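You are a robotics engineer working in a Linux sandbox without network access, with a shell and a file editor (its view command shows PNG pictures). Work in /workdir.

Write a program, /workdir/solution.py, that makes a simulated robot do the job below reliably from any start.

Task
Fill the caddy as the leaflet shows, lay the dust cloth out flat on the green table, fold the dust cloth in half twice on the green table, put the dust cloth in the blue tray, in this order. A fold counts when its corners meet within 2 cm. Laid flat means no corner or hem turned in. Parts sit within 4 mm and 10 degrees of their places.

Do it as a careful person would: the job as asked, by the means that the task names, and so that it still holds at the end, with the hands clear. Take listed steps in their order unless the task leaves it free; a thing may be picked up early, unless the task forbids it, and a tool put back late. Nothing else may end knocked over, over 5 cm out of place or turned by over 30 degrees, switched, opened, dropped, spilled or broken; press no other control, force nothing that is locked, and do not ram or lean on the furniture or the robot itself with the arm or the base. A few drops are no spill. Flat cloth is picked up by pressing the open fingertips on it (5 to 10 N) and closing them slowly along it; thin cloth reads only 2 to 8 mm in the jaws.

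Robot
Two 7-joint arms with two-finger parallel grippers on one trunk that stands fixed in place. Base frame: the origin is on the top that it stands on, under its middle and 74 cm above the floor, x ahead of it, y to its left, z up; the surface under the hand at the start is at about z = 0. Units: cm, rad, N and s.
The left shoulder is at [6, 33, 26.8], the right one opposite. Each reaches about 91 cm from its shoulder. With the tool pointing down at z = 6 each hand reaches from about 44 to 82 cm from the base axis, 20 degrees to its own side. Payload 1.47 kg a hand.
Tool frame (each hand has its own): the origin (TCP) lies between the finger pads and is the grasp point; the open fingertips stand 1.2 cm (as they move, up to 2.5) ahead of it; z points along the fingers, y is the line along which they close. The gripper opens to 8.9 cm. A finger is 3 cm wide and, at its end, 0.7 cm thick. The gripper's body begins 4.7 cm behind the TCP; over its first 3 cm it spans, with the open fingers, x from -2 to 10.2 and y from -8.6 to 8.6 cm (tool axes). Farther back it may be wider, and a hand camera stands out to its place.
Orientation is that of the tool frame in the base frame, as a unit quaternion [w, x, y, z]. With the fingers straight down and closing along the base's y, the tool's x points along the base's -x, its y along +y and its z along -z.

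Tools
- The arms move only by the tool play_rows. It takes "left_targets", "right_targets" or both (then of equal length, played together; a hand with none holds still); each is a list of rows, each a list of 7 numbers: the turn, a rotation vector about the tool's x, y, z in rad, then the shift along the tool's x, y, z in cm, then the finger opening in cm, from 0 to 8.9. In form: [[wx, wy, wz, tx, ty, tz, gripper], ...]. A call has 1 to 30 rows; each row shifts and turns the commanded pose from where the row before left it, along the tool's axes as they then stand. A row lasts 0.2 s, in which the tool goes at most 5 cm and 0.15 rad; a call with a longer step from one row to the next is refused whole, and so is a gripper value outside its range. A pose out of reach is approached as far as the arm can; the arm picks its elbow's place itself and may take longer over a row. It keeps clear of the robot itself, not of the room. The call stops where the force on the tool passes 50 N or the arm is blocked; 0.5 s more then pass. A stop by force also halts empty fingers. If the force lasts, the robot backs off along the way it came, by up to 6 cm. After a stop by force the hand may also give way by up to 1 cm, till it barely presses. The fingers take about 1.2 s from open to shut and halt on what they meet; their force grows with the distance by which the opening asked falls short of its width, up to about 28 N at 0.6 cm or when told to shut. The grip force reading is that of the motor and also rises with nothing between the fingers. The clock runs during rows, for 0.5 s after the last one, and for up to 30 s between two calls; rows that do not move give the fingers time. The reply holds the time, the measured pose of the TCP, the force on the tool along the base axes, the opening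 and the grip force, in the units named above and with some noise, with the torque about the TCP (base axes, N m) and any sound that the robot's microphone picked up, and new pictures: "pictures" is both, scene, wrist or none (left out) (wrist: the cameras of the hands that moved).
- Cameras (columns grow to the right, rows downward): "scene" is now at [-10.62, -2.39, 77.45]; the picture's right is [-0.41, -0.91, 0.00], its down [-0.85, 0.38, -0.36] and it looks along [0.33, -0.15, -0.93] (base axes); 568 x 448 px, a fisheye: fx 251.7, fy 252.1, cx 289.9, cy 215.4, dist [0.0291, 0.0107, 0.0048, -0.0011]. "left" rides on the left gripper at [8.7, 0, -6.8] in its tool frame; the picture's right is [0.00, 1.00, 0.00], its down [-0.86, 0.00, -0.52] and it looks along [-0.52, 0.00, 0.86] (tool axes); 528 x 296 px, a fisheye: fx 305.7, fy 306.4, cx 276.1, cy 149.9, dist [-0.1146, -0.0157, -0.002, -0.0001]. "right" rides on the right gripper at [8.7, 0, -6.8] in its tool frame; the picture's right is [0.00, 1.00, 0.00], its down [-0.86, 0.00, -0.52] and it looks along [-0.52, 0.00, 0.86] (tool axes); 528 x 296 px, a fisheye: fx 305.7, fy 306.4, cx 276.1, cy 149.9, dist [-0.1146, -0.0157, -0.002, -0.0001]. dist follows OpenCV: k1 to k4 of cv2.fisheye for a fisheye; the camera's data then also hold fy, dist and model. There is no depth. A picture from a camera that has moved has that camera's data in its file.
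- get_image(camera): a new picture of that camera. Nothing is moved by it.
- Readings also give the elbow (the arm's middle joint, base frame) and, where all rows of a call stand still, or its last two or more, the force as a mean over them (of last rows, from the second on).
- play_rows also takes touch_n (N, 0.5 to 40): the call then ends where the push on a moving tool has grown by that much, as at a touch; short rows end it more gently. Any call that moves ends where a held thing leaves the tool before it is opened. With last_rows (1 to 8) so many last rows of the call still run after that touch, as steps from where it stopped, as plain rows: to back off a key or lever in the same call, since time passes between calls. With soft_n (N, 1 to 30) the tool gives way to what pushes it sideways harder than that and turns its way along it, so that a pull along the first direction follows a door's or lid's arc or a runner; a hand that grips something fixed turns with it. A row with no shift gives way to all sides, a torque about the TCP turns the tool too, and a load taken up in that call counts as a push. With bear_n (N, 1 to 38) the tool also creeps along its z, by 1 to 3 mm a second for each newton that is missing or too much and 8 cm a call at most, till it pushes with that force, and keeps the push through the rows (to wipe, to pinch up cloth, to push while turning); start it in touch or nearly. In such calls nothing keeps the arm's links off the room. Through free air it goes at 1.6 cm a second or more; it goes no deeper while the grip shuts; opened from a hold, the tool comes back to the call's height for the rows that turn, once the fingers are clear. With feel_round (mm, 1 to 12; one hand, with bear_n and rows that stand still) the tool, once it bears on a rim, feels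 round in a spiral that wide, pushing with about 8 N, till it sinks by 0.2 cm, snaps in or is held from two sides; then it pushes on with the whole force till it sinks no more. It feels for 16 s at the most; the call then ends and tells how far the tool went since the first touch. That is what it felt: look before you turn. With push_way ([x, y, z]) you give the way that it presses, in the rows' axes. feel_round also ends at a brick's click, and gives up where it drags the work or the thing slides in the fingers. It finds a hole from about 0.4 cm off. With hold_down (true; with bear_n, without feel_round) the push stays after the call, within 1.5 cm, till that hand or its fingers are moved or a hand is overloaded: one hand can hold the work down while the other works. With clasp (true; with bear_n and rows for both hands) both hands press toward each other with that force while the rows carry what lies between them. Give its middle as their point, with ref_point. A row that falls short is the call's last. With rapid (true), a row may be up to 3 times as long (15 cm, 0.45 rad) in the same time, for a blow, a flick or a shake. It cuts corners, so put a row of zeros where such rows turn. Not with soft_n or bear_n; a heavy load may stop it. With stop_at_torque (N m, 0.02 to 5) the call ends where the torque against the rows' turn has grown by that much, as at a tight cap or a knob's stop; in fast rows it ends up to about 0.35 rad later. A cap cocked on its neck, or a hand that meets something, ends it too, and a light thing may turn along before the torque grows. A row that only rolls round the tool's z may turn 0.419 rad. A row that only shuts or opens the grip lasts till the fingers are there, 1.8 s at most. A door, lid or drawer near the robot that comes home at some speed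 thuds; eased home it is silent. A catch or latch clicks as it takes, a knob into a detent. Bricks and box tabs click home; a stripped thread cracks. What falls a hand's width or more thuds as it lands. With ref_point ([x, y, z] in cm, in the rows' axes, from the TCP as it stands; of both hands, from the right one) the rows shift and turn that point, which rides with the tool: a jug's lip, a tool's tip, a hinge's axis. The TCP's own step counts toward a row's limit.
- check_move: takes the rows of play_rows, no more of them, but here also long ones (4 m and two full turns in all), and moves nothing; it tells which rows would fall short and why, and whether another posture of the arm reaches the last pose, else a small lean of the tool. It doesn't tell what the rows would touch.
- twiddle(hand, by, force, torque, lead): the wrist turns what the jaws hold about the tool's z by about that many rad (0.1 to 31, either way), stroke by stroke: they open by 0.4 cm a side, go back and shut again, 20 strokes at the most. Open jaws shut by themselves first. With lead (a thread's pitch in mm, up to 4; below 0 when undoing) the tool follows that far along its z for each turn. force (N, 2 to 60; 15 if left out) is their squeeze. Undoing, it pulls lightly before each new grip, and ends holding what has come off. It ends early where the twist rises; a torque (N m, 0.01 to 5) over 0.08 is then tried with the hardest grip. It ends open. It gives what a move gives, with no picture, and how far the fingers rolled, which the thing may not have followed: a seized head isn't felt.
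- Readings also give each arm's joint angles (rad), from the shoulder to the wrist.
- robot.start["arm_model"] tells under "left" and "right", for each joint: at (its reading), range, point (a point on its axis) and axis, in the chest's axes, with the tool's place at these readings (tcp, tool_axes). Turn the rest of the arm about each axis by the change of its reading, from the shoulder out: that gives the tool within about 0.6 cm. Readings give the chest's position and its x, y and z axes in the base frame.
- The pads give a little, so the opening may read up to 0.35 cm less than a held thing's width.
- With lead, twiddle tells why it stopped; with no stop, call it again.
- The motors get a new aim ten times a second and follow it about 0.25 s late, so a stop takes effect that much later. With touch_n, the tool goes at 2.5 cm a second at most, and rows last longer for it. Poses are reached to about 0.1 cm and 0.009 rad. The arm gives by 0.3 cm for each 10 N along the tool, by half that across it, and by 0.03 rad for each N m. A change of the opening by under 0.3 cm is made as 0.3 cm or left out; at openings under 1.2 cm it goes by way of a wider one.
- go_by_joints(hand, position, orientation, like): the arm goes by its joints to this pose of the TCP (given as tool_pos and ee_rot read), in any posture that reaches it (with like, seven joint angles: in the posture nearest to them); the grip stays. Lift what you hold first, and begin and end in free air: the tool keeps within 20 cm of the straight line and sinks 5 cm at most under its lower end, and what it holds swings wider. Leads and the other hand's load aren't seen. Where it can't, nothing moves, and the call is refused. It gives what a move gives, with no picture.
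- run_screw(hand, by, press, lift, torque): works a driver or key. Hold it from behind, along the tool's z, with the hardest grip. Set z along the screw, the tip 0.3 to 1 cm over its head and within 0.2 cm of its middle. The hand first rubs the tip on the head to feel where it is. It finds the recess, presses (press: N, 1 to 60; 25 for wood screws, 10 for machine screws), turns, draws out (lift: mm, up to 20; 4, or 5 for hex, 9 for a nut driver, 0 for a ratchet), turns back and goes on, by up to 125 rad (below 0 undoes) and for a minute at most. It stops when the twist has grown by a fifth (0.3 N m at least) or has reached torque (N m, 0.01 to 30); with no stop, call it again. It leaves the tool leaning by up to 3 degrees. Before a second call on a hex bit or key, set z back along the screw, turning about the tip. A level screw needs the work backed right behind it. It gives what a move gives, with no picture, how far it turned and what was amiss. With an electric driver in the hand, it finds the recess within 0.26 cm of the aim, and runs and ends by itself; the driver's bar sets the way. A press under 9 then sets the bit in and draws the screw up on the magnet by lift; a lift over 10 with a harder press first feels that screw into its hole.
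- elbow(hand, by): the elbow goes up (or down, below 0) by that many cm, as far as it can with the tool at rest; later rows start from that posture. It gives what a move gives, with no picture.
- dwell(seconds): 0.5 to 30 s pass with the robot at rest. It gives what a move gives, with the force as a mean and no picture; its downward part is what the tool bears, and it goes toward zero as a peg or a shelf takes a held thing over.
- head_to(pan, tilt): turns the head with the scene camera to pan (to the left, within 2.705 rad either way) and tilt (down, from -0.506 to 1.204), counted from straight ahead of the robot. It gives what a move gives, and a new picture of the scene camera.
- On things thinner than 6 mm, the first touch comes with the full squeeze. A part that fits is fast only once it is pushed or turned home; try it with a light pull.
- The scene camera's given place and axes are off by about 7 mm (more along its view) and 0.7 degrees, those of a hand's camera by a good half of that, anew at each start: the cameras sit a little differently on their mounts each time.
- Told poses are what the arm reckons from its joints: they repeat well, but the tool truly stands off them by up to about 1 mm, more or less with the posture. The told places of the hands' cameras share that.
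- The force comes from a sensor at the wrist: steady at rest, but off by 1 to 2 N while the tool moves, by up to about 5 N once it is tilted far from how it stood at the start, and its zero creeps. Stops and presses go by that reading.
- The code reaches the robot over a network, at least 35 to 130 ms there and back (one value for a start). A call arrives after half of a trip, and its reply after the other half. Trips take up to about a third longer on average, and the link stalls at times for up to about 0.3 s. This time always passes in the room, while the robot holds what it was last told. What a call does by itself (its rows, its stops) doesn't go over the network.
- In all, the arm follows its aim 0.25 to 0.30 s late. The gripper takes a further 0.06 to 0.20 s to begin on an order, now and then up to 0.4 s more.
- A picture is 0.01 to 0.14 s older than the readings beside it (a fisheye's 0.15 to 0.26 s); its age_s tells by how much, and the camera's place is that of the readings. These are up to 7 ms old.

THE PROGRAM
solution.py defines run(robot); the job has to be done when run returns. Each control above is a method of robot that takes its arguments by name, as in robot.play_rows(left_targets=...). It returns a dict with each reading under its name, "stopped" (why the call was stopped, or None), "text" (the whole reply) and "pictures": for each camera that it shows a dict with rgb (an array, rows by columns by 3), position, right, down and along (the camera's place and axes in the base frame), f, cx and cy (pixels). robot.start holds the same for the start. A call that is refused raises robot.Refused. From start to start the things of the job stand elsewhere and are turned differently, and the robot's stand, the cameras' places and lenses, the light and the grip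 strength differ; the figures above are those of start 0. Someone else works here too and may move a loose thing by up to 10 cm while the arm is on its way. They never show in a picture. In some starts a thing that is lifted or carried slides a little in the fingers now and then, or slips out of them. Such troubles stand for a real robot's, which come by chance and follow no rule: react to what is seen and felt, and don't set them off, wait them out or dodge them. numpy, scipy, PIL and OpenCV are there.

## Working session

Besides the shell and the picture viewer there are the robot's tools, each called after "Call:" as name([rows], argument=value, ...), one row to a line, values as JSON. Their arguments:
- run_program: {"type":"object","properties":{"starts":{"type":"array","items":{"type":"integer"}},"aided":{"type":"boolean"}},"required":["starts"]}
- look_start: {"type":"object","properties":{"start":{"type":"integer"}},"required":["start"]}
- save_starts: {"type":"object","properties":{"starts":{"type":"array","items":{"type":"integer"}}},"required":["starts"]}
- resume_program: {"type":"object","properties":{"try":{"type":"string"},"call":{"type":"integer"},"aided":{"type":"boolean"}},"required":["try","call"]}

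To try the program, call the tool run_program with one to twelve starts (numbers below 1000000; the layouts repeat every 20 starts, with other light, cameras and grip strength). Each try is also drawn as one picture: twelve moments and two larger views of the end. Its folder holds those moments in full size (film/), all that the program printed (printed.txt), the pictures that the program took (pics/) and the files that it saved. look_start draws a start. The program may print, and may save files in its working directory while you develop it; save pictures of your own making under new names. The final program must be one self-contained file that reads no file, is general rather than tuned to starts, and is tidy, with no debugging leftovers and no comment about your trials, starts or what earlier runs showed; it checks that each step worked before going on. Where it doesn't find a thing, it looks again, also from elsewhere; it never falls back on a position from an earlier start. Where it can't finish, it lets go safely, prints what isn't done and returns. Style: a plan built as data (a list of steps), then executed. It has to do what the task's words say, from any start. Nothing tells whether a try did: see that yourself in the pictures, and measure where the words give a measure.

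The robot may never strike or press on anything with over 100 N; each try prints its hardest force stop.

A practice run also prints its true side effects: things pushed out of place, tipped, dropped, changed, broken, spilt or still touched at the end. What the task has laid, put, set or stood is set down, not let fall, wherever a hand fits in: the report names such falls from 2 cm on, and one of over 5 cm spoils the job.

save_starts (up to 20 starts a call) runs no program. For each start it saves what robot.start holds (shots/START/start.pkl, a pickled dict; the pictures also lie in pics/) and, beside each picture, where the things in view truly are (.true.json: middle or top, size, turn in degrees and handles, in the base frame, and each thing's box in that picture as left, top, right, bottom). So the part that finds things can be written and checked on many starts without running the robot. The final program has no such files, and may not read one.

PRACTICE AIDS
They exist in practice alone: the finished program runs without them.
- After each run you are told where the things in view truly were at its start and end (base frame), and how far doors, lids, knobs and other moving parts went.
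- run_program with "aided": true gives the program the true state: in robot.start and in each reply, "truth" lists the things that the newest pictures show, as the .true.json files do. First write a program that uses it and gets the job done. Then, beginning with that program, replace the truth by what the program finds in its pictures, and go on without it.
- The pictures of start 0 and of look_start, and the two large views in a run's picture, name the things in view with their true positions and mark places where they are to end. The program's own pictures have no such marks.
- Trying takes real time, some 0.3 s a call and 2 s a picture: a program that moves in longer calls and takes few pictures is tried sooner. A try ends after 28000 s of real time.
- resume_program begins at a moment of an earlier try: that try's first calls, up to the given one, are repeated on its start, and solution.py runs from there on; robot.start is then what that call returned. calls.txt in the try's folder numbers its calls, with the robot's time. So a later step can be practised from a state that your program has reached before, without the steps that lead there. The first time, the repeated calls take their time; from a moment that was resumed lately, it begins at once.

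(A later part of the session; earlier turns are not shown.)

```bash
cd /workdir; cat src/h_fold.py src/i_plan.py src/e_tray.py; cat dev/tail_full.py dev/exp.py my/t.py dev/spy.py dev/build.sh
```

```text
# ---------------------------------------------------------------- folding and stowing the cloth
# A path lists, for the lower fingertips of both hands: how far along, height, pitch and opening.

FIRST_FOLD = [(14, 18, -20, 0), (-3, 2.5, -35, 0), (-5, 1, -38, 0)]
FIRST_RELEASE = [(-8.6, 1.4, -38, 4), (-12.5, 8, -30, 4)]
UNDER_THE_EDGE = [(3.2, 1, 35, 7), (3.2, -2.6, 37, 7), (0.3, -2.6, 40, 7)]
GRIP_TWO_LAYERS = [(0.3, 0.2, 40, 4), (0, 0.4, 40, 2.5), (0, 0.4, 40, 0)]
GRIP_FOUR_LAYERS = [(0.2, 0.7, 40, 4), (-1, 0.85, 40, 2.5), (-1, 0.85, 40, 0)]
SECOND_FOLD = [(5, 6.3, -35, 0), (0, 1.6, -35, 0)]
SECOND_RELEASE = [(-2, 1.7, -35, 2.5), (-6, 3, -22, 2.5), (-6, 10, -10, 2.5)]
INTO_THE_TRAY = [(-3, 18.5, 25, 0), (-3, 14, 25, 0), (5, 11.5, 25, 0), (11.5, 6, 28, 0), (15.5, 2.5, 30, 0)]
TRAY_RELEASE = [(17, 2.3, 35, 2.5), (19.5, 2.5, 18, 2.5), (20.5, 6, 10, 2.5), (20.5, 14, 0, 2.5)]
OVERHANG, GRIP_SPAN, DRAWN_OUT = 2.0, 17.9, 61.5


class Folder:
    """Folds the flat cloth with both hands and carries it to the tray."""

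    def __init__(self, cloth):
        self.cloth, self.arms, self.tray = cloth, cloth.arms, cloth.tray
        self.sheet = None

    def along(self, path, origin, way, span=GRIP_SPAN):
        return [(side_by_side(origin + unit(way) * out, z, way, span, pitch, opening), opening)
                for out, z, pitch, opening in path]

    def inspect(self, xy, z, depth, width, slack, flaw, height=0.4):
        """Measure the cloth from above; it has to be a rectangle of this size."""
        self.cloth.aside(RIGHT)
        self.sheet = Sheet(self.cloth.from_above(LEFT, xy, z, height))
        if not self.sheet.measures(depth, width, slack, flaw):
            raise Trouble('the edges of the cloth do not meet')

    def fold_once(self):
        """Pinch the cloth at both ends of its middle line, lift it so that it hangs doubled, and lay it down."""
        arms, cloth = self.arms, self.cloth
        self.inspect((cloth.edge - 17, cloth.centre), 38, SHORT, LONG, 1.0, 0.9, 0.2)
        span = self.sheet.depth - 3.8
        pinches = side_by_side(self.sheet.middle, 0.6, self.sheet.way - 90, span)
        arms.go({LEFT: at_height(pinches[LEFT], 16)}, {hand: at_height(p, 14) for hand, p in pinches.items()},
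                opening={LEFT: PINCH_OPENING, RIGHT: PINCH_OPENING})
        if not cloth.squeeze(pinches):
            raise Trouble('the middle of the cloth could not be pinched')
        origin = np.array([cloth.edge - 1.5 - SHORT / 2, 0])
        arms.go(arms.raised(20, LEFT, RIGHT), side_by_side(origin + (0, -26), 22.5, -90, span, -20), step=2.5, rest=4)
        arms.go(*self.along(FIRST_FOLD, origin, -90, span), step=2, rest=1)
        arms.move(*self.along(FIRST_RELEASE, origin, -90, span), step=0.8)
        self.inspect(origin + (0, -4), 28, SHORT, LONG / 2 + 0.2, 0.9, 1.2)

    def drag_to_edge(self):
        """Slide the folded cloth till its far end stands a little over the edge, where fingers can get under it."""
        sheet, cloth = self.sheet, self.cloth
        starts = {hand: sheet.point(sheet.depth / 2 - 6, side * GRIP_SPAN / 2) for hand, side in SIDE.items()}
        goals = {hand: (cloth.edge + OVERHANG - 6, side * GRIP_SPAN / 2) for hand, side in SIDE.items()}
        self.arms.go({LEFT: upright(LEFT, starts[LEFT] + (0, 4), 16, 270)}, {RIGHT: upright(RIGHT, starts[RIGHT] - (0, 8), 14, 270)})
        cloth.drag(starts, goals, {LEFT: 270, RIGHT: 270})

    def grip_at_edge(self, path, least):
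        arms, origin = self.arms, np.array([self.cloth.edge, 0])
        arms.go(side_by_side(origin + (2, 0), 8, 0, GRIP_SPAN, 30, 7), opening={LEFT: 7, RIGHT: 7})
        arms.move(*self.along(UNDER_THE_EDGE, origin, 0), step=1, touch_n=8)
        arms.move(*self.along(path, origin, 0), step=0.6, rest=2)
        if min(arms.width(LEFT), arms.width(RIGHT)) < least:
            raise Trouble('the fingers did not get all the layers of the cloth')

    def near_end(self):
        """The middle of the near end of the half that lies on the table, and its outward heading."""
        corners = {}
        for hand, side in SIDE.items():
            outline = self.cloth.outline(hand, Grid(DRAWN_OUT - 36, DRAWN_OUT - 21, -18, 18, 0.1))
            if outline is None:
                raise Trouble('the near end of the cloth is not in view')
            corners[hand] = farthest(outline, side * 135)
        if abs(norm(corners[LEFT] - corners[RIGHT]) - LONG / 2) > 2:
            raise Trouble('the near end of the cloth is out of shape')
        return (corners[LEFT] + corners[RIGHT]) / 2, heading(corners[LEFT] - corners[RIGHT]) - 90

    def fold_again(self):
        """Grip the far end by its faces, draw the cloth out straight, and bring that end over onto the near one."""
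        arms, edge = self.arms, self.cloth.edge
        self.drag_to_edge()
        self.grip_at_edge(GRIP_TWO_LAYERS, 0.25)
        arms.go(*self.along([(edge + 3, 3, 25, 0), (DRAWN_OUT, 4, 10, 0), (DRAWN_OUT - 10.5, 11.5, 0, 0)], np.zeros(2), 0),
                step=1.5, rest=1)
        near, way = self.near_end()
        origin = near + unit(way) * (SHORT - (DRAWN_OUT - near[0]))
        arms.go(*self.along(SECOND_FOLD, origin, way), step=1.5)
        arms.move(*self.along(SECOND_RELEASE, origin, way), step=0.6)
        self.inspect(near + (SHORT / 4, 0), 24, SHORT / 2 + 0.1, LONG / 2 + 0.2, 1.0, 1.3, 0.8)

    def stow(self):
        """Bring the tray up to the folded cloth, carry the cloth over by its fold and trail it in over the wall."""
        arms, tray = self.arms, self.tray
        self.drag_to_edge()
        self.cloth.aside(RIGHT)
        tray.slide_to_packet()
        arms.go({LEFT: pose((48, 16), 20, 270), RIGHT: pose((48, -16), 20, 270)})
        self.grip_at_edge(GRIP_FOUR_LAYERS, 0.35)
        way = nearest(tray.where[3], 90, 180) - 180
        wall = tray.where[:2] - unit(way) * (TRAY_HALF[0] - TRAY_WALL)
        turning = [((self.cloth.edge - 2, 0), 6, 0, 35), ((46, 0), 20, 0, 25), ((40, 8), 20, -30, 25), ((36, 18), 20, -60, 25),
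                   (wall + unit(way) * 8, 19, way, 25)]
        arms.go(*[side_by_side(xy, z, heading_there, GRIP_SPAN, pitch) for xy, z, heading_there, pitch in turning], step=2.5)
        arms.go(*self.along(INTO_THE_TRAY, wall, way), step=1.5)
        arms.move(*self.along(TRAY_RELEASE, wall, way), step=0.8)
        self.inspect(tray.where[:2], 26, LONG / 2 + 0.2, SHORT / 2 + 0.1, 1.2, 1.6, 1.2)
        outline = np.insert(self.sheet.outline, 2, 0, axis=1)
        if gap_to_box(outline, tray.where, TRAY_HALF, TRAY_TOP).max() > 0:
            raise Trouble('the cloth is not wholly in the tray')


# ---------------------------------------------------------------- the plan

FRESH_STARTS = 8


def plan(arms, caddy, tray, cloth):
    """The steps of the job: what is to be done, how, and the step to go back to if it does not come off."""
    spreader, folder = Spreader(cloth), Folder(cloth)
    again = 'make room for the cloth'
    return [
        ('measure the caddy', caddy.calibrate, None),
        *[(f'put the {name} in the caddy', lambda name=name: caddy.stow(name), None) for name in PARTS],
        ('take the right hand aside', lambda: cloth.aside(RIGHT), None),
        ('measure the tray and the table', tray.measure, None),
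        (again, cloth.make_room, again),
        ('lay the cloth flat', spreader.lay_flat, again),
        ('fold the cloth in half', folder.fold_once, again),
        ('fold the cloth in half again', folder.fold_again, again),
        ('put the cloth in the tray', folder.stow, again),
        ('slide the tray back to its place', tray.slide_home, None),
        ('take the hands clear', lambda: cloth.aside(LEFT, RIGHT), None),
    ]


def run(robot):
    arms = Arms(robot)
    caddy, tray = Caddy(arms), Tray(arms)
    cloth = Cloth(arms, caddy, tray)
    steps = plan(arms, caddy, tray, cloth)
    names = [name for name, _, _ in steps]
    index, fresh_starts = 0, FRESH_STARTS
    while index < len(steps):
        name, action, back_to = steps[index]
        try:
            action()
            index += 1
        except (Trouble, robot.Refused) as trouble:
            print(f'Could not {name}: {trouble}.')
            if back_to is None or fresh_starts == 0:
                print('Not done:', '; '.join(names[index:]))
                return
            index, fresh_starts = names.index(back_to), fresh_starts - 1
    print('The job is done.')

# ---------------------------------------------------------------- the tray

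TRAY_HALF, TRAY_TOP, TRAY_FLOOR, TRAY_WALL = np.array([12.0, 15.5]), 3.5, 0.4, 0.5
ASIDE = {LEFT: pose((30, 42), 30, 195), RIGHT: pose((30, -48), 32, 155)}


def tray_shape(camera):
    return box_edges(camera, TRAY_HALF, TRAY_TOP)


def tray_pattern(u, v):
    outside = np.maximum(np.abs(u) - TRAY_HALF[0], np.abs(v) - TRAY_HALF[1])
    return np.where((outside < 2.5) & (outside > -2.5), (outside < 0) * 1.0, np.nan)


def tints(rgb):
    """How red and how yellow each colour is, whatever its brightness."""
    logs = np.log(rgb + 6)
    return logs[..., 0] - logs[..., 1], logs[..., 1] - logs[..., 2]


def table_tint(view):
    """The tints of the table, which is the greenest large surface that isn't blue or yellow."""
    rgb = view.colours(Grid(8, 48, -45, 40, 0.5).points(0))
    red, yellow = tints(rgb)
    plain = (rgb[..., 1] > 50) & (yellow > 0) & (yellow < 0.4)
    if plain.sum() < 50:
        raise Trouble('the table is not in view')
    green = plain & (red < np.percentile(red[plain], 12) + 0.06)
    return np.median(red[green]), np.median(yellow[green])


def table_edge(view, start, way, tray):
    """How far the table reaches along a way from the points of a line on it."""
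    steps = np.arange(0, 26, 0.1)
    points = start[:, None] + steps[:, None] * way
    slopes = gaussian_filter1d(np.log(view.colours(points) + 6), 2, axis=1, order=1)
    slopes[gap_to_box(points, tray, TRAY_HALF + 3, TRAY_TOP) < 0] = np.nan
    slopes = np.ma.median(np.ma.masked_invalid(slopes), 0).filled(0)
    change = norm(slopes - slopes.mean(1, keepdims=True)) + 0.1 * np.abs(slopes.mean(1))
    return start[0] @ way + steps[np.argmax(change > 0.5 * change.max()):][:8][
        np.argmax(change[np.argmax(change > 0.5 * change.max()):][:8])]


class Tray:
    """The left hand slides the tray out of the way to make room for the cloth, and back."""

    def __init__(self, arms):
        self.arms = arms
        self.where = self.home = None
        self.far_edge = self.left_edge = None

    def search(self, views):
        likeness, where = best_place(views, Grid(10, 56, -25, 50, 0.5), TRAY_TOP - 1, blueness, tray_pattern, 23, range(0, 180, 3))
        return where if likeness > 0.55 else None

    def locate(self):
        """Find the tray from above, trying one place after another."""
        spots = [(27, 12), (30, 28), (30, -4)]
        for xy in spots if self.where is None else [self.where[:2] - (5, 0)] + spots:
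            self.arms.rise(LEFT, 20)
            self.arms.go({LEFT: pose((max(xy[0], 27), xy[1]), 38, 180, (22, 0))}, rest=1)
            view = self.arms.look(LEFT)
            rough = self.search([view])
            if rough is not None:
                where, (share,), _ = fit_shape([view], tray_shape, blueness, rough, (5, 5, 0, 20, 0, 0), (1.5, 0.8, 0.5))
                if share > 0.3:
                    self.where = where
                    return view
        raise Trouble('the tray was not found')

    def calibrate(self):
        """See the tray from three sides, which shows how the camera sits on the hand, and find the table's edges."""
        for _ in range(3):
            views = [self.locate()]
            for turn in (-70, 0, 70):
                yaw = 175 + turn
                self.arms.go({LEFT: pose(np.maximum(self.where[:2], (29, -99)) - unit(yaw) * 2, 34, yaw, unit(yaw) * -12)}, rest=1)
                views.append(self.arms.look(LEFT))
            where, shares, mount = fit_shape(views, tray_shape, blueness, self.where, (5, 5, 0, 20, 0, 0),
                                             (1.3, 0.8, 0.5, 0.3), np.zeros(6))
            if min(shares) > 0.4:
                self.where = self.home = where
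                self.arms.mount[LEFT] = mount
                return
        raise Trouble('the tray could not be measured')

    def find_edges(self):
        self.arms.go({LEFT: pose((44, 22), 36, 180, (24, 0))}, rest=1)
        view = self.arms.look(LEFT)
        self.far_edge = table_edge(view, np.linspace((40, -10, 0), (40, 36, 0), 46), np.array([1, 0, 0]), self.where)
        self.left_edge = table_edge(view, np.linspace((20, 34, 0), (self.far_edge - 1, 34, 0), 40), np.array([0, 1, 0]), self.where)

    def slide(self, goal):
        """Slide the tray by its right wall, by way of the middle of the table, clear of the arm's foot."""
        arms = self.arms
        for _ in range(5):
            self.locate()
            yaw = nearest(self.where[3], goal[3], 180)
            if norm((self.where - goal)[:2]) < 1.5 and abs(yaw - goal[3]) < 4:
                return
            start = pose(self.where, 0, yaw)
            lane = self.lane()
            path = [goal] if abs((start - goal)[1]) < 4 else [pose((lane, start[1]), 0, 90), pose((lane, goal[1]), 0, 90), goal]
            wall = pose(to_base(start, (TRAY_WALL / 2 - TRAY_HALF[0], 0, 0)), TRAY_TOP + 0.4, yaw + 90)
            arms.go({LEFT: at_height(wall, 10)}, opening={LEFT: 3.0})
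            if arms.move({LEFT: wall}, step=0.5, touch_n=6):
                arms.fingers({LEFT: 0})
                if arms.width(LEFT) > 0.1:
                    arms.move(*[{LEFT: carried(wall, start, p)} for p in path], step=0.5, touch_n=14)
                arms.fingers({LEFT: 3.0})
            arms.rise(LEFT, 12)
            self.where = goal
        raise Trouble('the tray could not be moved')

    def measure(self):
        self.arms.reading = self.arms.robot.head_to(pan=0, tilt=1.05)
        self.calibrate()
        self.find_edges()

    def lane(self):
        return min(33.0, self.far_edge - 16.0)

    def slide_aside(self):
        self.slide(pose((self.lane(), min(self.left_edge - 10, 42)), 0, 90))

    def slide_to_packet(self):
        self.slide(pose((self.lane(), 26.5), 0, 90))

    def slide_home(self):
        self.slide(pose(self.home, 0, nearest(self.home[3], 90, 180)))
SPY = None
def note(*a): res('n%d t%d' % (SPY.n, SPY.t), *a)
def cloth_truth():
    c = [t for t in SPY.truth if t['name'] == 'dust cloth']
    if not c or 'own_corners' not in c[0]: return ''
    C = np.array(c[0]['own_corners']); return 'true sides %s open %s top %s' % (sides(C).tolist(), c[0]['lies_open'], c[0]['top_z'])
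def after(owner, name, tell):
    f = getattr(owner, name)
    def wrapped(*a, **k):
        r = f(*a, **k); note(name, tell(r, *a)); return r
    setattr(owner, name, wrapped)
after(Spreader, 'stretch', lambda r, s, *a: '%.1f w %s' % (s.span, [s.arms.width(h) for h in SIDE]))
after(Spreader, 'catch_lowest', lambda r, s, h: '%s w %s' % (OTHER[h], s.arms.width(OTHER[h])))
real_meeting = meeting_point
def meeting_point(rays):
    p = real_meeting(rays); c = [t for t in SPY.truth if t['name'] == 'dust cloth']
    note('  tip', p.round(1), 'miss %.1f' % norm(np.cross(p - rays[0][0], rays[0][1]) / norm(rays[0][1])), 'true', min(c[0]['own_corners'], key=lambda q: q[2]) if c else ''); return p
after(Cloth, 'pinch_tip', lambda r, s, h, *a: '%s %s w %s' % (h, r, s.arms.width(h)))
after(Sheet, 'measures', lambda r, s, *a: '%s mid %s way %.1f %.1f x %.1f flaw %.1f %s' % (r, s.middle.round(1), s.way, s.depth, s.width, s.flaw, cloth_truth()))
after(Folder, 'grip_at_edge', lambda r, s, *a: [s.arms.width(h) for h in SIDE])
after(Folder, 'near_end', lambda r, s, *a: '%s %.1f' % (r[0].round(1), r[1]))
after(Tray, 'find_edges', lambda r, s: '%.1f %.1f home %s' % (s.far_edge, s.left_edge, s.home[[0, 1, 3]].round(1)))
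real_plan, real_run = plan, run
def dump(objs, name):
    arms, caddy, tray, cloth = objs
    state = [{k: v for k, v in o.__dict__.items() if k not in ('robot', 'reading', 'arms', 'caddy', 'tray')} for o in objs]
    pickle.dump((name, state), open('state_%d.pkl' % SPY.n, 'wb'))
RESUME, FRESH_STARTS, STOP_AFTER = None, 1, None
def plan(*objs):
    steps = real_plan(*objs); out = []; skip = [None]
    if RESUME:
        skip[0], state = pickle.load(open(RESUME, 'rb'))
        for o, d in zip(objs, state): o.__dict__.update(d)
        if 'left_tool_pos' not in objs[0].reading: objs[0].reading = SPY.dwell(seconds=0.5)
    for name, action, back in steps:
        def step(name=name, action=action):
            if skip[0] and name != skip[0]: return
            skip[0] = None
            dump(objs, name); note('>>', name)
            try: action()
            except Exception as e:
                note('!!', repr(e)[:200], '@', '>'.join(f.name for f in traceback.extract_tb(e.__traceback__)[1:] if f.name not in ('wrapped', '<lambda>'))); raise
            if name == STOP_AFTER: raise SystemExit
        out.append((name, step, back))
    return out
def run(robot):
    global SPY, print
    SPY = Spy(robot); said = []; real_print = print; print = lambda *a, **k: real_print(*a, **k) if k else said.append(' '.join(map(str, a)))
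    try: real_run(SPY)
    except SystemExit: said.append('stopped early')
    finally: real_print(len(said) - 1, 'troubles;', said[-1][:100] if said else '')
def setup(robot, state):
    global SPY
    SPY = Spy(robot); arms = Arms(SPY); caddy, tray = Caddy(arms), Tray(arms); cloth = Cloth(arms, caddy, tray)
    for o, d in zip((arms, caddy, tray, cloth), pickle.load(open('/workdir/runs/' + state, 'rb'))[1]): o.__dict__.update(d)
    if 'left_tool_pos' not in arms.reading: arms.reading = SPY.dwell(seconds=0.5)
    for h in SIDE: arms.opening[h] = 0 if arms.width(h) < 1.5 else round(min(arms.width(h), 8.9), 1)
    return SPY, arms, caddy, tray, cloth
def rep(tag, cam='scene'):
    C, t = corners(SPY, cam); note(tag, str(C.tolist()).replace(' ', ''), sides(C), t['lies_open'], t['top_z']); return C
def run(robot):
    global SPY
    SPY = robot = Spy(robot); arms = Arms(SPY); caddy, tray = Caddy(arms), Tray(arms); cloth = Cloth(arms, caddy, tray); sp = Spreader(cloth)
    caddy.where = pose((30, -80)); tray.where = pose((33, 42), 0, 90); tray.far_edge = 54; tray.left_edge = 42
    try:
        arms.rise(RIGHT, 40); arms.go({RIGHT: pose((30, -55), 42, 180, (25, 0)), LEFT: pose((40, 25), 32, 90)}, ASIDE)
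        arms.reading = robot.head_to(pan=0, tilt=1.05)
        sp.take_diagonal(); rep('diagonal')
        sp.stretch(34, 34, 90, 36); rep('diagonal')
    except Trouble as e: note('!!', e, '>'.join(f.name for f in traceback.extract_tb(e.__traceback__)[1:] if f.name != 'wrapped'))

# ---- dev only
import sys, time, json, pickle, traceback
np.set_printoptions(precision=2, suppress=True, linewidth=200)
LOG = open('log.txt', 'w', buffering=1)
def log(*a): print(*a, file=LOG)
class Spy:
    def __init__(s, robot): s.r = robot; s.start = robot.start; s.n = 0; s.truth = robot.start.get('truth', []); s.t = 0; s.Refused = robot.Refused
    def __getattr__(s, name):
        f = getattr(s.r, name)
        def call(**kw):
            r = f(**kw); s.n += 1
            if r.get('truth'): s.truth = r['truth']
            who = '>'.join(fr.name for fr in traceback.extract_stack()[:-1] if fr.name not in ('play', 'move', 'go', 'run', '<module>', 'call', 'wrapped', '<lambda>', '<genexpr>', 'real_run', 'step') and 'solution' in fr.filename)
            s.t = r.get('t', s.t)
            if name == 'get_image':
                c = [t for t in r.get('truth') or [] if t['name'] == 'dust cloth']
                log(s.n, who, 'PIC', kw['camera'], *([str(c[0].get('own_corners')).replace(' ', ''), c[0].get('lies_open'), c[0].get('top_z')] if c else [])); return r
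            if name == 'head_to': log(s.n, who, 'HEAD '); return r
            if 'left_tool_pos' not in r: log(s.n, who, name, r['text'][:100]); return r
            a = Arms.__new__(Arms); a.reading = r
            hands = [h for h in (LEFT, RIGHT) if h + '_targets' in kw or kw.get('hand') == h]
            odd = [l[l.find("(row"):][:130] if "(row" in l else l[:150] for l in r['text'].split('\n') if any(w in l for w in ('out of reach', 'sound', 'fall short', 'felt', 'sank'))]
            log(s.n, who, 't%.0f' % r['t'], *[f"{h[0]}{a.pose(h).round(1).tolist()} F{a.force(h).round(1).tolist()} w{a.width(h)} e{np.round(r[h+'_elbow']).astype(int).tolist()}".replace(' ', '').replace('F', ' F').replace('w', ' w').replace('e[', ' e[') for h in hands], (r['stopped'] or '').split(':')[-1][:42], *odd)
            return r
        return call
def trace(owner, *names):
    for name in names:
        def make(f, name):
            def wrapped(*a, **k):
                r = f(*a, **k); log('   =', name, *[x for x in a if isinstance(x, str)], str(r)[:300].replace('array', '').replace('\n', '')); return r
            return wrapped
        if isinstance(owner, dict): owner[name] = make(owner[name], name)
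        else: setattr(owner, name, make(getattr(owner, name), name))
def truth(robot, tag='', cam='scene'):
    r = robot.get_image(camera=cam)
    for t in robot.truth:
        if t['name'] == 'dust cloth':
            log('   TRUTH', tag, t['own_corners'], 'open', t['lies_open'], 'top', t['top_z']); return np.array(t['own_corners'])

def corners(robot, cam='scene'):
    robot.get_image(camera=cam)
    t = [t for t in robot.truth if t['name'] == 'dust cloth'][0]
    return np.array(t['own_corners']), t
def sides(C): return np.array([norm(C[i] - C[j]) for i, j in ((0,1),(2,3),(1,2),(0,3),(0,2),(1,3))]).round(1)
RES = open('res.txt', 'w', buffering=1)
def res(*a): print(*a, file=RES)
def report(robot, tag):
    C, t = corners(robot); res(tag, 'n', robot.n, sides(C), C.tolist(), t['lies_open'], t['top_z']); return C

def variant(options):
    import os
    f = '/workdir/my/counter'; k = int(open(f).read()) if os.path.exists(f) else 0
    open(f, 'w').write(str(k + 1)); res('variant', options[k % len(options)]); return options[k % len(options)]
#!/bin/bash
cd /workdir; cat src/*.py > solution.py
if [ -n "$1" ]; then cat dev/spy.py "$1" >> solution.py; fi
python3 -m py_compile solution.py && wc -l solution.py
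```

```bash
cd /workdir; cat src/b_parts.py src/d_caddy.py
```

```text
# ---------------------------------------------------------------- the caddy and its parts

CADDY_HALF, CADDY_TOP = np.array([10.02, 6.24]), 2.5
WELLS = {'yellow pot': (6.21, 2.78), 'blue pot': (0.0, 2.78), 'green pot': (-6.21, 2.78)}
BRUSH_HOLE, PEG = (6.22, -3.32), (-5.48, -3.35)
WELL_RADIUS, HOLE_RADIUS, PEG_RADIUS, PEG_TOP = 2.32, 0.81, 1.1, 5.4
POT_HEIGHT, LID_RADIUS, DOT_RADIUS = 6.0, 2.27, 1.38
TAPE_HEIGHT, TAPE_RADIUS, CORE_RADIUS = 2.4, 2.55, 1.43
BRUSH_FOOT, BRUSH_LENGTH, HANDLE_LENGTH, HANDLE_RADIUS, FERRULE_RADIUS = 0.6, 12.5, 7.43, 0.66, 0.8
LEAFLET_HALF, LEAFLET_HEIGHT, LEAFLET_SLOPE, LEAFLET_DEPTH = 21.0, 26.5, 0.45, 19.3
FLAT_ON_TABLE = (5, 5, 0, 0, 0, 0)


def caddy_shape(camera):
    edges = [circle_edge((*well, CADDY_TOP), WELL_RADIUS, +1) for well in WELLS.values()]
    edges.append(circle_edge((*BRUSH_HOLE, CADDY_TOP), HOLE_RADIUS, +1, 16))
    return edges + box_edges(camera, CADDY_HALF, CADDY_TOP)


def pot_shape(camera):
    lid = UP * POT_HEIGHT
    return [circle_edge(lid, DOT_RADIUS, +1), circle_edge(lid, LID_RADIUS, -1, facing=-camera)]


def tape_shape(camera):
    top = UP * TAPE_HEIGHT
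    return [circle_edge(top, CORE_RADIUS, +1), circle_edge(top, TAPE_RADIUS, -1)]


def brush_shape(camera):
    side = np.append(unit(heading(camera) + 90), 0)
    edges = [line_edge(way * HANDLE_RADIUS + UP * 2.8, way * HANDLE_RADIUS + UP * 6.0, -way, 6) for way in (side, -side)]
    points, tangents, _ = circle_edge(UP * HANDLE_LENGTH, FERRULE_RADIUS, +1, 60, facing=camera, arc=40)
    return edges + [(points, tangents, np.tile(-UP, (len(points), 1)))]


def held_brush_shape(camera):
    points, tangents, _ = circle_edge((0, 0, 0), HANDLE_RADIUS, +1, 36, facing=camera, arc=50)
    return brush_shape(camera) + [(points, tangents, np.tile(UP, (len(points), 1)))]


def caddy_pattern(u, v):
    outside = np.maximum(np.abs(u) - CADDY_HALF[0], np.abs(v) - CADDY_HALF[1])
    pattern = np.where(outside < 0, 1.0, np.where(outside < 2, 0.0, np.nan))
    for well in WELLS.values():
        pattern[np.hypot(u - well[0], v - well[1]) < WELL_RADIUS] = 0.35
    pattern[np.hypot(u - BRUSH_HOLE[0], v - BRUSH_HOLE[1]) < HOLE_RADIUS] = 0.1
    return pattern


def ring_pattern(inner, outer, middle):
    def pattern(u, v):
        r = np.hypot(u, v)
        return np.select([r < inner, r < outer, r < outer + 0.9], [middle, 1.0, 0.15], np.nan)
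    return pattern


def leaflet_pattern(u, v):
    """The foot of the leaflet's face lies along u, and the face leans back toward +v."""
    outside = np.maximum(np.abs(u) - LEAFLET_HALF, -v)
    return np.where((outside < 2.5) & (v < 2.5), (outside < 0) * 1.0, np.nan)


def best_place(views, grid, z, channel, pattern, radius, yaws=(0,)):
    """The pose at which one of the views looks most like a pattern at a height, and how much."""
    found = []
    for view in views:
        likeness, yaw = match(channel(view.colours(grid.points(z))), grid, pattern, radius, yaws)
        cell = peak(likeness)
        found.append((likeness[cell], pose(grid.xy[cell], 0, yaw[cell])))
    return max(found, key=lambda f: f[0])


def find_leaflet(views):
    """Pose of the middle of the leaflet's front foot, or None."""
    def paper(rgb):
        return np.clip(redness(rgb), -40, 0) + np.minimum(whiteness(rgb), 150) / 4
    likeness, where = best_place(views, Grid(2, 40, -112, -25, 0.5), 0, paper, leaflet_pattern, 24, range(60, 121, 3))
    return where if likeness > 0.55 else None


def find_caddy(views, grid, yaws=range(0, 360, 6)):
    likeness, where = best_place(views, grid, CADDY_TOP, warmth, caddy_pattern, 14.5, yaws)
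    return where if likeness > 0.6 else None


def lid_name(view, where):
    """Which pot it is, by the colour of its dot against its white lid."""
    dot, ring = (np.nanmedian(view.colours(to_base(where, circle_edge(UP * POT_HEIGHT, r, 1)[0])[None])[0], 0)
                 for r in (0.7, 1.8))
    red, _, blue = np.log((dot + 5) / (ring + 5))
    return 'yellow pot' if red - blue > 0.3 else 'blue pot' if blue - red > 0.35 else 'green pot'


def find_pot(views, grid, name, foot=0.0):
    found = []
    for view in views:
        likeness, _ = match(whiteness(view.colours(grid.points(foot + POT_HEIGHT))), grid,
                            ring_pattern(DOT_RADIUS, LID_RADIUS, 0.25), 3.3)
        while likeness.max() > 0.55:
            rough = pose(grid.xy[peak(likeness)], foot)
            likeness[norm(grid.xy - rough[:2]) < 3.5] = 0
            where, (share,), _ = fit_shape([view], pot_shape, whiteness, rough, FLAT_ON_TABLE, (0.5, 0.3))
            if share > 0.6 and lid_name(view, where) == name:
                found.append((share, where))
    return max(found, key=lambda f: f[0])[1] if found else None


def find_tape(views, grid, foot=0.0):
    found = []
    for view in views:
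        likeness, rough = best_place([view], grid, foot + TAPE_HEIGHT, blueness,
                                     ring_pattern(CORE_RADIUS, TAPE_RADIUS, 0.0), 3.6)
        if likeness > 0.55:
            where, (share,), _ = fit_shape([view], tape_shape, blueness, at_height(rough, foot), FLAT_ON_TABLE, (0.5, 0.3))
            found.append((share, where))
    share, where = max(found, key=lambda f: f[0], default=(0, None))
    return where if share > 0.6 else None


def find_brush(views, grid, foot=BRUSH_FOOT):
    """The brush stands where a plumb line runs through red from end to end of its handle."""
    def red_along(view, heights):
        colours = [redness(view.colours(grid.points(foot + z))) for z in heights]
        return np.mean(np.clip((np.nan_to_num(colours) - 35) / 25, 0, 1), 0)

    score = sum(red_along(view, np.linspace(2.2, 6.2, 9)) - 0.5 * red_along(view, (-0.3, 7.6, 8.3)) for view in views)
    score *= grid.possible
    if score.max() < 0.5:
        return None
    rough = pose(grid.xy[peak(score)], foot)
    where, shares, _ = fit_shape(views, brush_shape, deep_redness, rough, FLAT_ON_TABLE, (0.6, 0.4, 0.3))
    return where if max(shares) > 0.55 else None


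# ---------------------------------------------------------------- filling the caddy

class Part:
    """What is known of a part.  Its pose is that of the middle of its foot."""

    def __init__(self, seat, seat_z, rim_z, table_z, height, radius, width, grip_z, shape, channel, find):
        self.seat, self.seat_z, self.rim_z, self.table_z = seat, seat_z, rim_z, table_z
        self.height, self.radius, self.width, self.grip_z = height, radius, width, grip_z
        self.shape, self.channel, self.find = shape, channel, find


def pot(name):
    return Part(WELLS[name], 0.6, CADDY_TOP, 0.0, POT_HEIGHT, LID_RADIUS, 4.5, 5.8, pot_shape, whiteness,
                lambda views, grid, foot: find_pot(views, grid, name, foot))


PARTS = {name: pot(name) for name in WELLS}
PARTS['tape roll'] = Part(PEG, 2.55, PEG_TOP, 0.0, TAPE_HEIGHT, TAPE_RADIUS, 5.0, 2.9, tape_shape, blueness, find_tape)
PARTS['brush'] = Part(BRUSH_HOLE, 0.6, CADDY_TOP, BRUSH_FOOT, BRUSH_LENGTH, 1.1, 1.8, 8.5, held_brush_shape, deep_redness,
                      find_brush)
LOOKOUTS = [pose((28, -78), 42, 150, unit(-30) * 25), pose((30, -55), 42, 180, (25, 0)),
            pose((30, -36), 40, 180, (20, 0)), pose((38, -66), 36, 180, (10, 0)), pose((28, -84), 36, 120, (0, -10))]
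TRAVEL_Z = 23.0


class Caddy:
    """The right hand's work at the caddy."""

    def __init__(self, arms):
        self.arms = arms
        self.leaflet = self.where = None
        self.parts = {}
        self.seated = set()

    def grid(self, near=None, cell=0.3):
        """Where to search: round a place or the whole side of the table, but not on the leaflet's drawings."""
        grid = Grid(2, 60, -104, -8, cell) if near is None else Grid.around(near, 16 + 20 * cell, cell)
        if self.leaflet is not None:
            grid.possible = gap_to_leaflet(grid.points(0), self.leaflet) > 1.5
        return grid

    def seat(self, name):
        part = PARTS[name]
        return pose(to_base(self.where, (*part.seat, 0)), part.seat_z)

    def note_caddy(self, view):
        """Bring the caddy's pose up to date from a view; False if it isn't seen."""
        for rough in (lambda: self.where, lambda: find_caddy([view], self.grid(self.where, 0.5))):
            guess = rough()
            if guess is not None:
                where, (share,), _ = fit_shape([view], caddy_shape, lightness, guess, (5, 5, 0, 20, 0, 0))
                if share > 0.25:
                    self.where = where
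                    self.parts.update({name: self.seat(name) for name in self.seated})
                    return True
        return False

    def note_parts(self, views, names):
        """Bring the poses of parts on the table up to date; gives the names of those seen."""
        found = {name: PARTS[name].find(views, self.grid(self.parts.get(name)), PARTS[name].table_z) for name in names}
        found = {name: where for name, where in found.items() if where is not None}
        self.parts.update(found)
        return set(found)

    def survey(self, names):
        """Look over the table from one place after another till the caddy and these parts are found."""
        views = []
        for name in names:
            self.parts.pop(name, None)
        self.arms.rise(RIGHT, 40)
        for lookout in LOOKOUTS:
            self.arms.go({RIGHT: lookout}, rest=1)
            views.append(self.arms.look(RIGHT))
            if len(views) < 2:
                continue
            if self.leaflet is None:
                self.leaflet = find_leaflet(views)
            if self.where is None or not any(self.note_caddy(view) for view in views):
                where = find_caddy(views, self.grid(cell=0.5))
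                self.where = self.where if where is None else where
            self.note_parts(views, [name for name in names if name not in self.parts])
            if self.where is not None and self.leaflet is not None and set(names) <= set(self.parts):
                return views
        if self.where is None:
            raise Trouble('the caddy was not found')
        return views

    def calibrate(self):
        """See the caddy from three sides, which shows how the camera really sits on the hand."""
        for _ in range(3):
            views = self.survey(list(PARTS))[:2]
            close = []
            for turn in (-75, 0, 75):
                station = pose(self.where[:2] + (3, 0), TRAVEL_Z, 180 + turn)
                self.arms.go({RIGHT: station}, rest=1)
                close.append(self.arms.look(RIGHT))
            where, shares, mount = fit_shape(close + views, caddy_shape, lightness, self.where, (5, 5, 0, 20, 0, 0),
                                             (1.3, 0.8, 0.5, 0.3, 0.3), np.zeros(6))
            if min(shares[:3]) > 0.5:
                self.where, self.arms.mount[RIGHT] = where, mount
                return
        raise Trouble('the caddy could not be measured')

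    def room(self, points, but=None):
        """The least gap between some points and the things on the table."""
        gaps = [gap_to_post(points, SHOULDER[RIGHT], 8.0, 60), gap_to_box(points, self.where, CADDY_HALF, CADDY_TOP - 1.2),
                gap_to_post(points, to_base(self.where, (*PEG, 0)), PEG_RADIUS, PEG_TOP) + (9 if but == 'tape roll' else 0)]
        if self.leaflet is not None:
            gaps.append(gap_to_leaflet(points, self.leaflet) - 0.5)
        for name, where in self.parts.items():
            if name != but:
                gaps.append(gap_to_post(points, where, PARTS[name].radius, where[2] + PARTS[name].height))
        if but != 'brush' and 'brush' in self.parts and 'brush' not in self.seated:
            gaps.append(gap_to_post(points, self.parts['brush'], 2.9, 2.5))
        return min(gap.min() for gap in gaps)

    def roomiest(self, name, stations, opening):
        """Of some hand poses, the one with enough room, little pitch and a short turn of the wrist."""
        outline = hand_outline(opening)
        yaw = self.arms.pose(RIGHT)[3]

        def merit(p):
            room = min(self.room(to_base(shifted(p, z=lift), outline), name) for lift in (0, 2, 4))
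            return min(room, 2.0) - norm(p[4:]) / 15 - abs(p[3] - yaw) / 400 - abs(p[3] - 180 - azimuth(RIGHT, p)) / 400

        stations = [p for p in stations if wrist_in_reach(RIGHT, p)]
        if not stations:
            raise Trouble(f'the {name} is out of reach')
        return max(stations, key=merit)

    def grasp_pose(self, name):
        part, where = PARTS[name], self.parts[name]
        return self.roomiest(name, [easy_pose(RIGHT, where, where[2] + part.grip_z, pitch, turn)
                                    for turn in range(-160, 161, 10) for pitch in (0, -12, 12, -22)], part.width + 1.6)

    def pick(self, name):
        """Take a part up; gives its pose at the moment of gripping."""
        part, arms = PARTS[name], self.arms
        loose = [other for other in PARTS if other not in self.seated]
        for _ in range(5):
            if name not in self.parts:
                self.survey(loose)
            if name not in self.parts:
                raise Trouble(f'the {name} was not found')
            grasp = self.grasp_pose(name)
            hover = at_height(grasp, self.parts[name][2] + part.height + 4.5)
            if name == 'brush':
                hover = shifted(hover, unit(grasp[3]) * -3)
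            hover[2] = max(hover[2], 11)
            arms.go({RIGHT: at_height(arms.pose(RIGHT), TRAVEL_Z - 5)}, {RIGHT: at_height(hover, TRAVEL_Z - 5)}, {RIGHT: hover},
                    opening={RIGHT: part.width + 1.6}, rest=1)
            before = self.parts[name]
            view = arms.look(RIGHT)
            self.note_caddy(view)
            if name not in self.note_parts([view], loose):
                del self.parts[name]
                continue
            if norm((self.parts[name] - before)[:2]) > 1.0:
                continue
            grasp[:2] = self.parts[name][:2]
            arms.go({RIGHT: at_height(grasp, hover[2] - 1)})
            if arms.move({RIGHT: grasp}, step=0.5, touch_n=6):
                arms.fingers({RIGHT: 0})
                if abs(arms.width(RIGHT) - part.width) < 0.6:
                    return self.parts.pop(name)
                arms.fingers({RIGHT: part.width + 1.6})
            arms.rise(RIGHT, hover[2])
        raise Trouble(f'the {name} could not be gripped')

    def see_in_hand(self, name, view, expected):
        """The held part's pose as the hand's camera shows it, or None.  It slides and swings about the grip."""
        part = PARTS[name]
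        pivot = UP * min(part.grip_z, part.height)

        def shape(camera):
            return [(points - pivot, *rest) for points, *rest in part.shape(camera + pivot)]

        guess = np.concatenate([to_base(expected, pivot), expected[3:]])
        fits = [fit_shape([view], shape, part.channel, shifted(guess, z=-sunk), (0.04, 0.04, 1, 0, 1, 1), (0.7, 0.4, 0.3))
                for sunk in (0, 0.8, 1.6)]
        where, (share,), _ = max(fits, key=lambda fit: round(fit[1][0], 1))
        return np.concatenate([to_base(where, -pivot), where[3:]]) if share > 0.5 else None

    def carry_height(self, name, start, goal, held):
        """The lowest height at which the hand and the part it holds pass over everything between two poses."""
        part = PARTS[name]
        foot = np.vstack([circle_edge((0, 0, 0), part.radius, 1, 12)[0]])
        outline = np.vstack([hand_outline(part.width), to_local(start, to_base(held, foot))])
        z = start[2] - held[2] + max(part.rim_z, 3.7) + 1.0
        while z < TRAVEL_Z + 2 and min(self.room(to_base(at_height(p, z), outline)) for p in np.linspace(start, goal, 30)) < 1.2:
            z += 1.0
        return z

    def bring_over_seat(self, name, held):
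        """Carry the held part to above its seat; gives its pose there."""
        part, arms = PARTS[name], self.arms
        for _ in range(4):
            here, seat = arms.pose(RIGHT), self.seat(name)
            goal = self.roomiest(name, [carried(here, held, pose(seat, part.seat_z, held[3] + turn))
                                        for turn in range(-360, 361, 10)], part.width + 1.0)
            z = self.carry_height(name, here, goal, held)
            arms.go({RIGHT: at_height(here, z)}, step=2)
            arms.go({RIGHT: at_height(goal, z)}, step=3, rest=1)
            held = carried(held, here, arms.pose(RIGHT))
            view = arms.look(RIGHT)
            seen = self.see_in_hand(name, view, held)
            if seen is None and abs(arms.width(RIGHT) - part.width) > 0.6:
                raise Trouble(f'the {name} is not in the fingers')
            held = held if seen is None else seen
            if not self.note_caddy(view):
                here = arms.pose(RIGHT)
                arms.go({RIGHT: at_height(here, 30)}, rest=1)
                held = carried(held, here, arms.pose(RIGHT))
                self.note_caddy(arms.look(RIGHT))
            elif norm((self.seat(name) - seat)[:2]) < 1.0:
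                return held
        raise Trouble('the caddy is not where it was')

    def let_in(self, name, held):
        """Let the held part down into its seat, feeling for it if need be; False if it stays on the rim."""
        part, arms = PARTS[name], self.arms
        goal = carried(arms.pose(RIGHT), held, pose(self.seat(name), part.seat_z, held[3]))
        rim = shifted(goal, z=part.rim_z - part.seat_z + 0.6)
        arms.go({RIGHT: at_height(rim, arms.pose(RIGHT)[2])}, {RIGHT: rim}, step=1.5, rest=1)
        arms.go({RIGHT: rim})
        arms.move({RIGHT: goal}, step=0.2, touch_n=4)
        if arms.pose(RIGHT)[2] > goal[2] + 0.5:
            down = (tool_axes(arms.pose(RIGHT)).T @ -UP).tolist()
            arms.move(opening={RIGHT: 0}, rest=2, bear_n=7, feel_round=4, push_way=down)
        return arms.pose(RIGHT)[2] < goal[2] + 0.5

    def place(self, name, held):
        part, arms = PARTS[name], self.arms
        for _ in range(4):
            held = self.bring_over_seat(name, held)
            over = arms.pose(RIGHT)
            if self.let_in(name, held):
                arms.fingers({RIGHT: part.width + 1.0})
                arms.rise(RIGHT, part.seat_z + part.height + 4, step=2)
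                return
            held = carried(held, over, arms.pose(RIGHT))
        raise Trouble(f'the {name} does not go into its place')

    def is_seated(self, name):
        part, arms = PARTS[name], self.arms
        for z, back in ((18, 3), (20, 6)):
            arms.rise(RIGHT, 18)
            here = arms.pose(RIGHT)
            arms.go({RIGHT: pose(self.seat(name)[:2] - unit(here[3]) * back, z, here[3], here[4:])}, rest=1)
            view = arms.look(RIGHT)
            self.note_caddy(view)
            where = part.find([view], Grid.around(self.seat(name), 6, 0.2), part.seat_z)
            if where is not None and norm((where - self.seat(name))[:2]) < 0.4:
                return True
        return False

    def stow(self, name):
        """Put a part in its place, and start over if it slips on the way."""
        for _ in range(3):
            try:
                self.place(name, self.pick(name))
            except Trouble:
                self.arms.fingers({RIGHT: self.arms.opening[RIGHT]}, rest=6)
                if self.arms.width(RIGHT) > 1 and self.arms.opening[RIGHT] == 0:
                    raise
                self.arms.rise(RIGHT, 18)
            if self.is_seated(name):
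                self.seated.add(name)
                self.parts[name] = self.seat(name)
                return
        raise Trouble(f'the {name} does not sit in its place')
```

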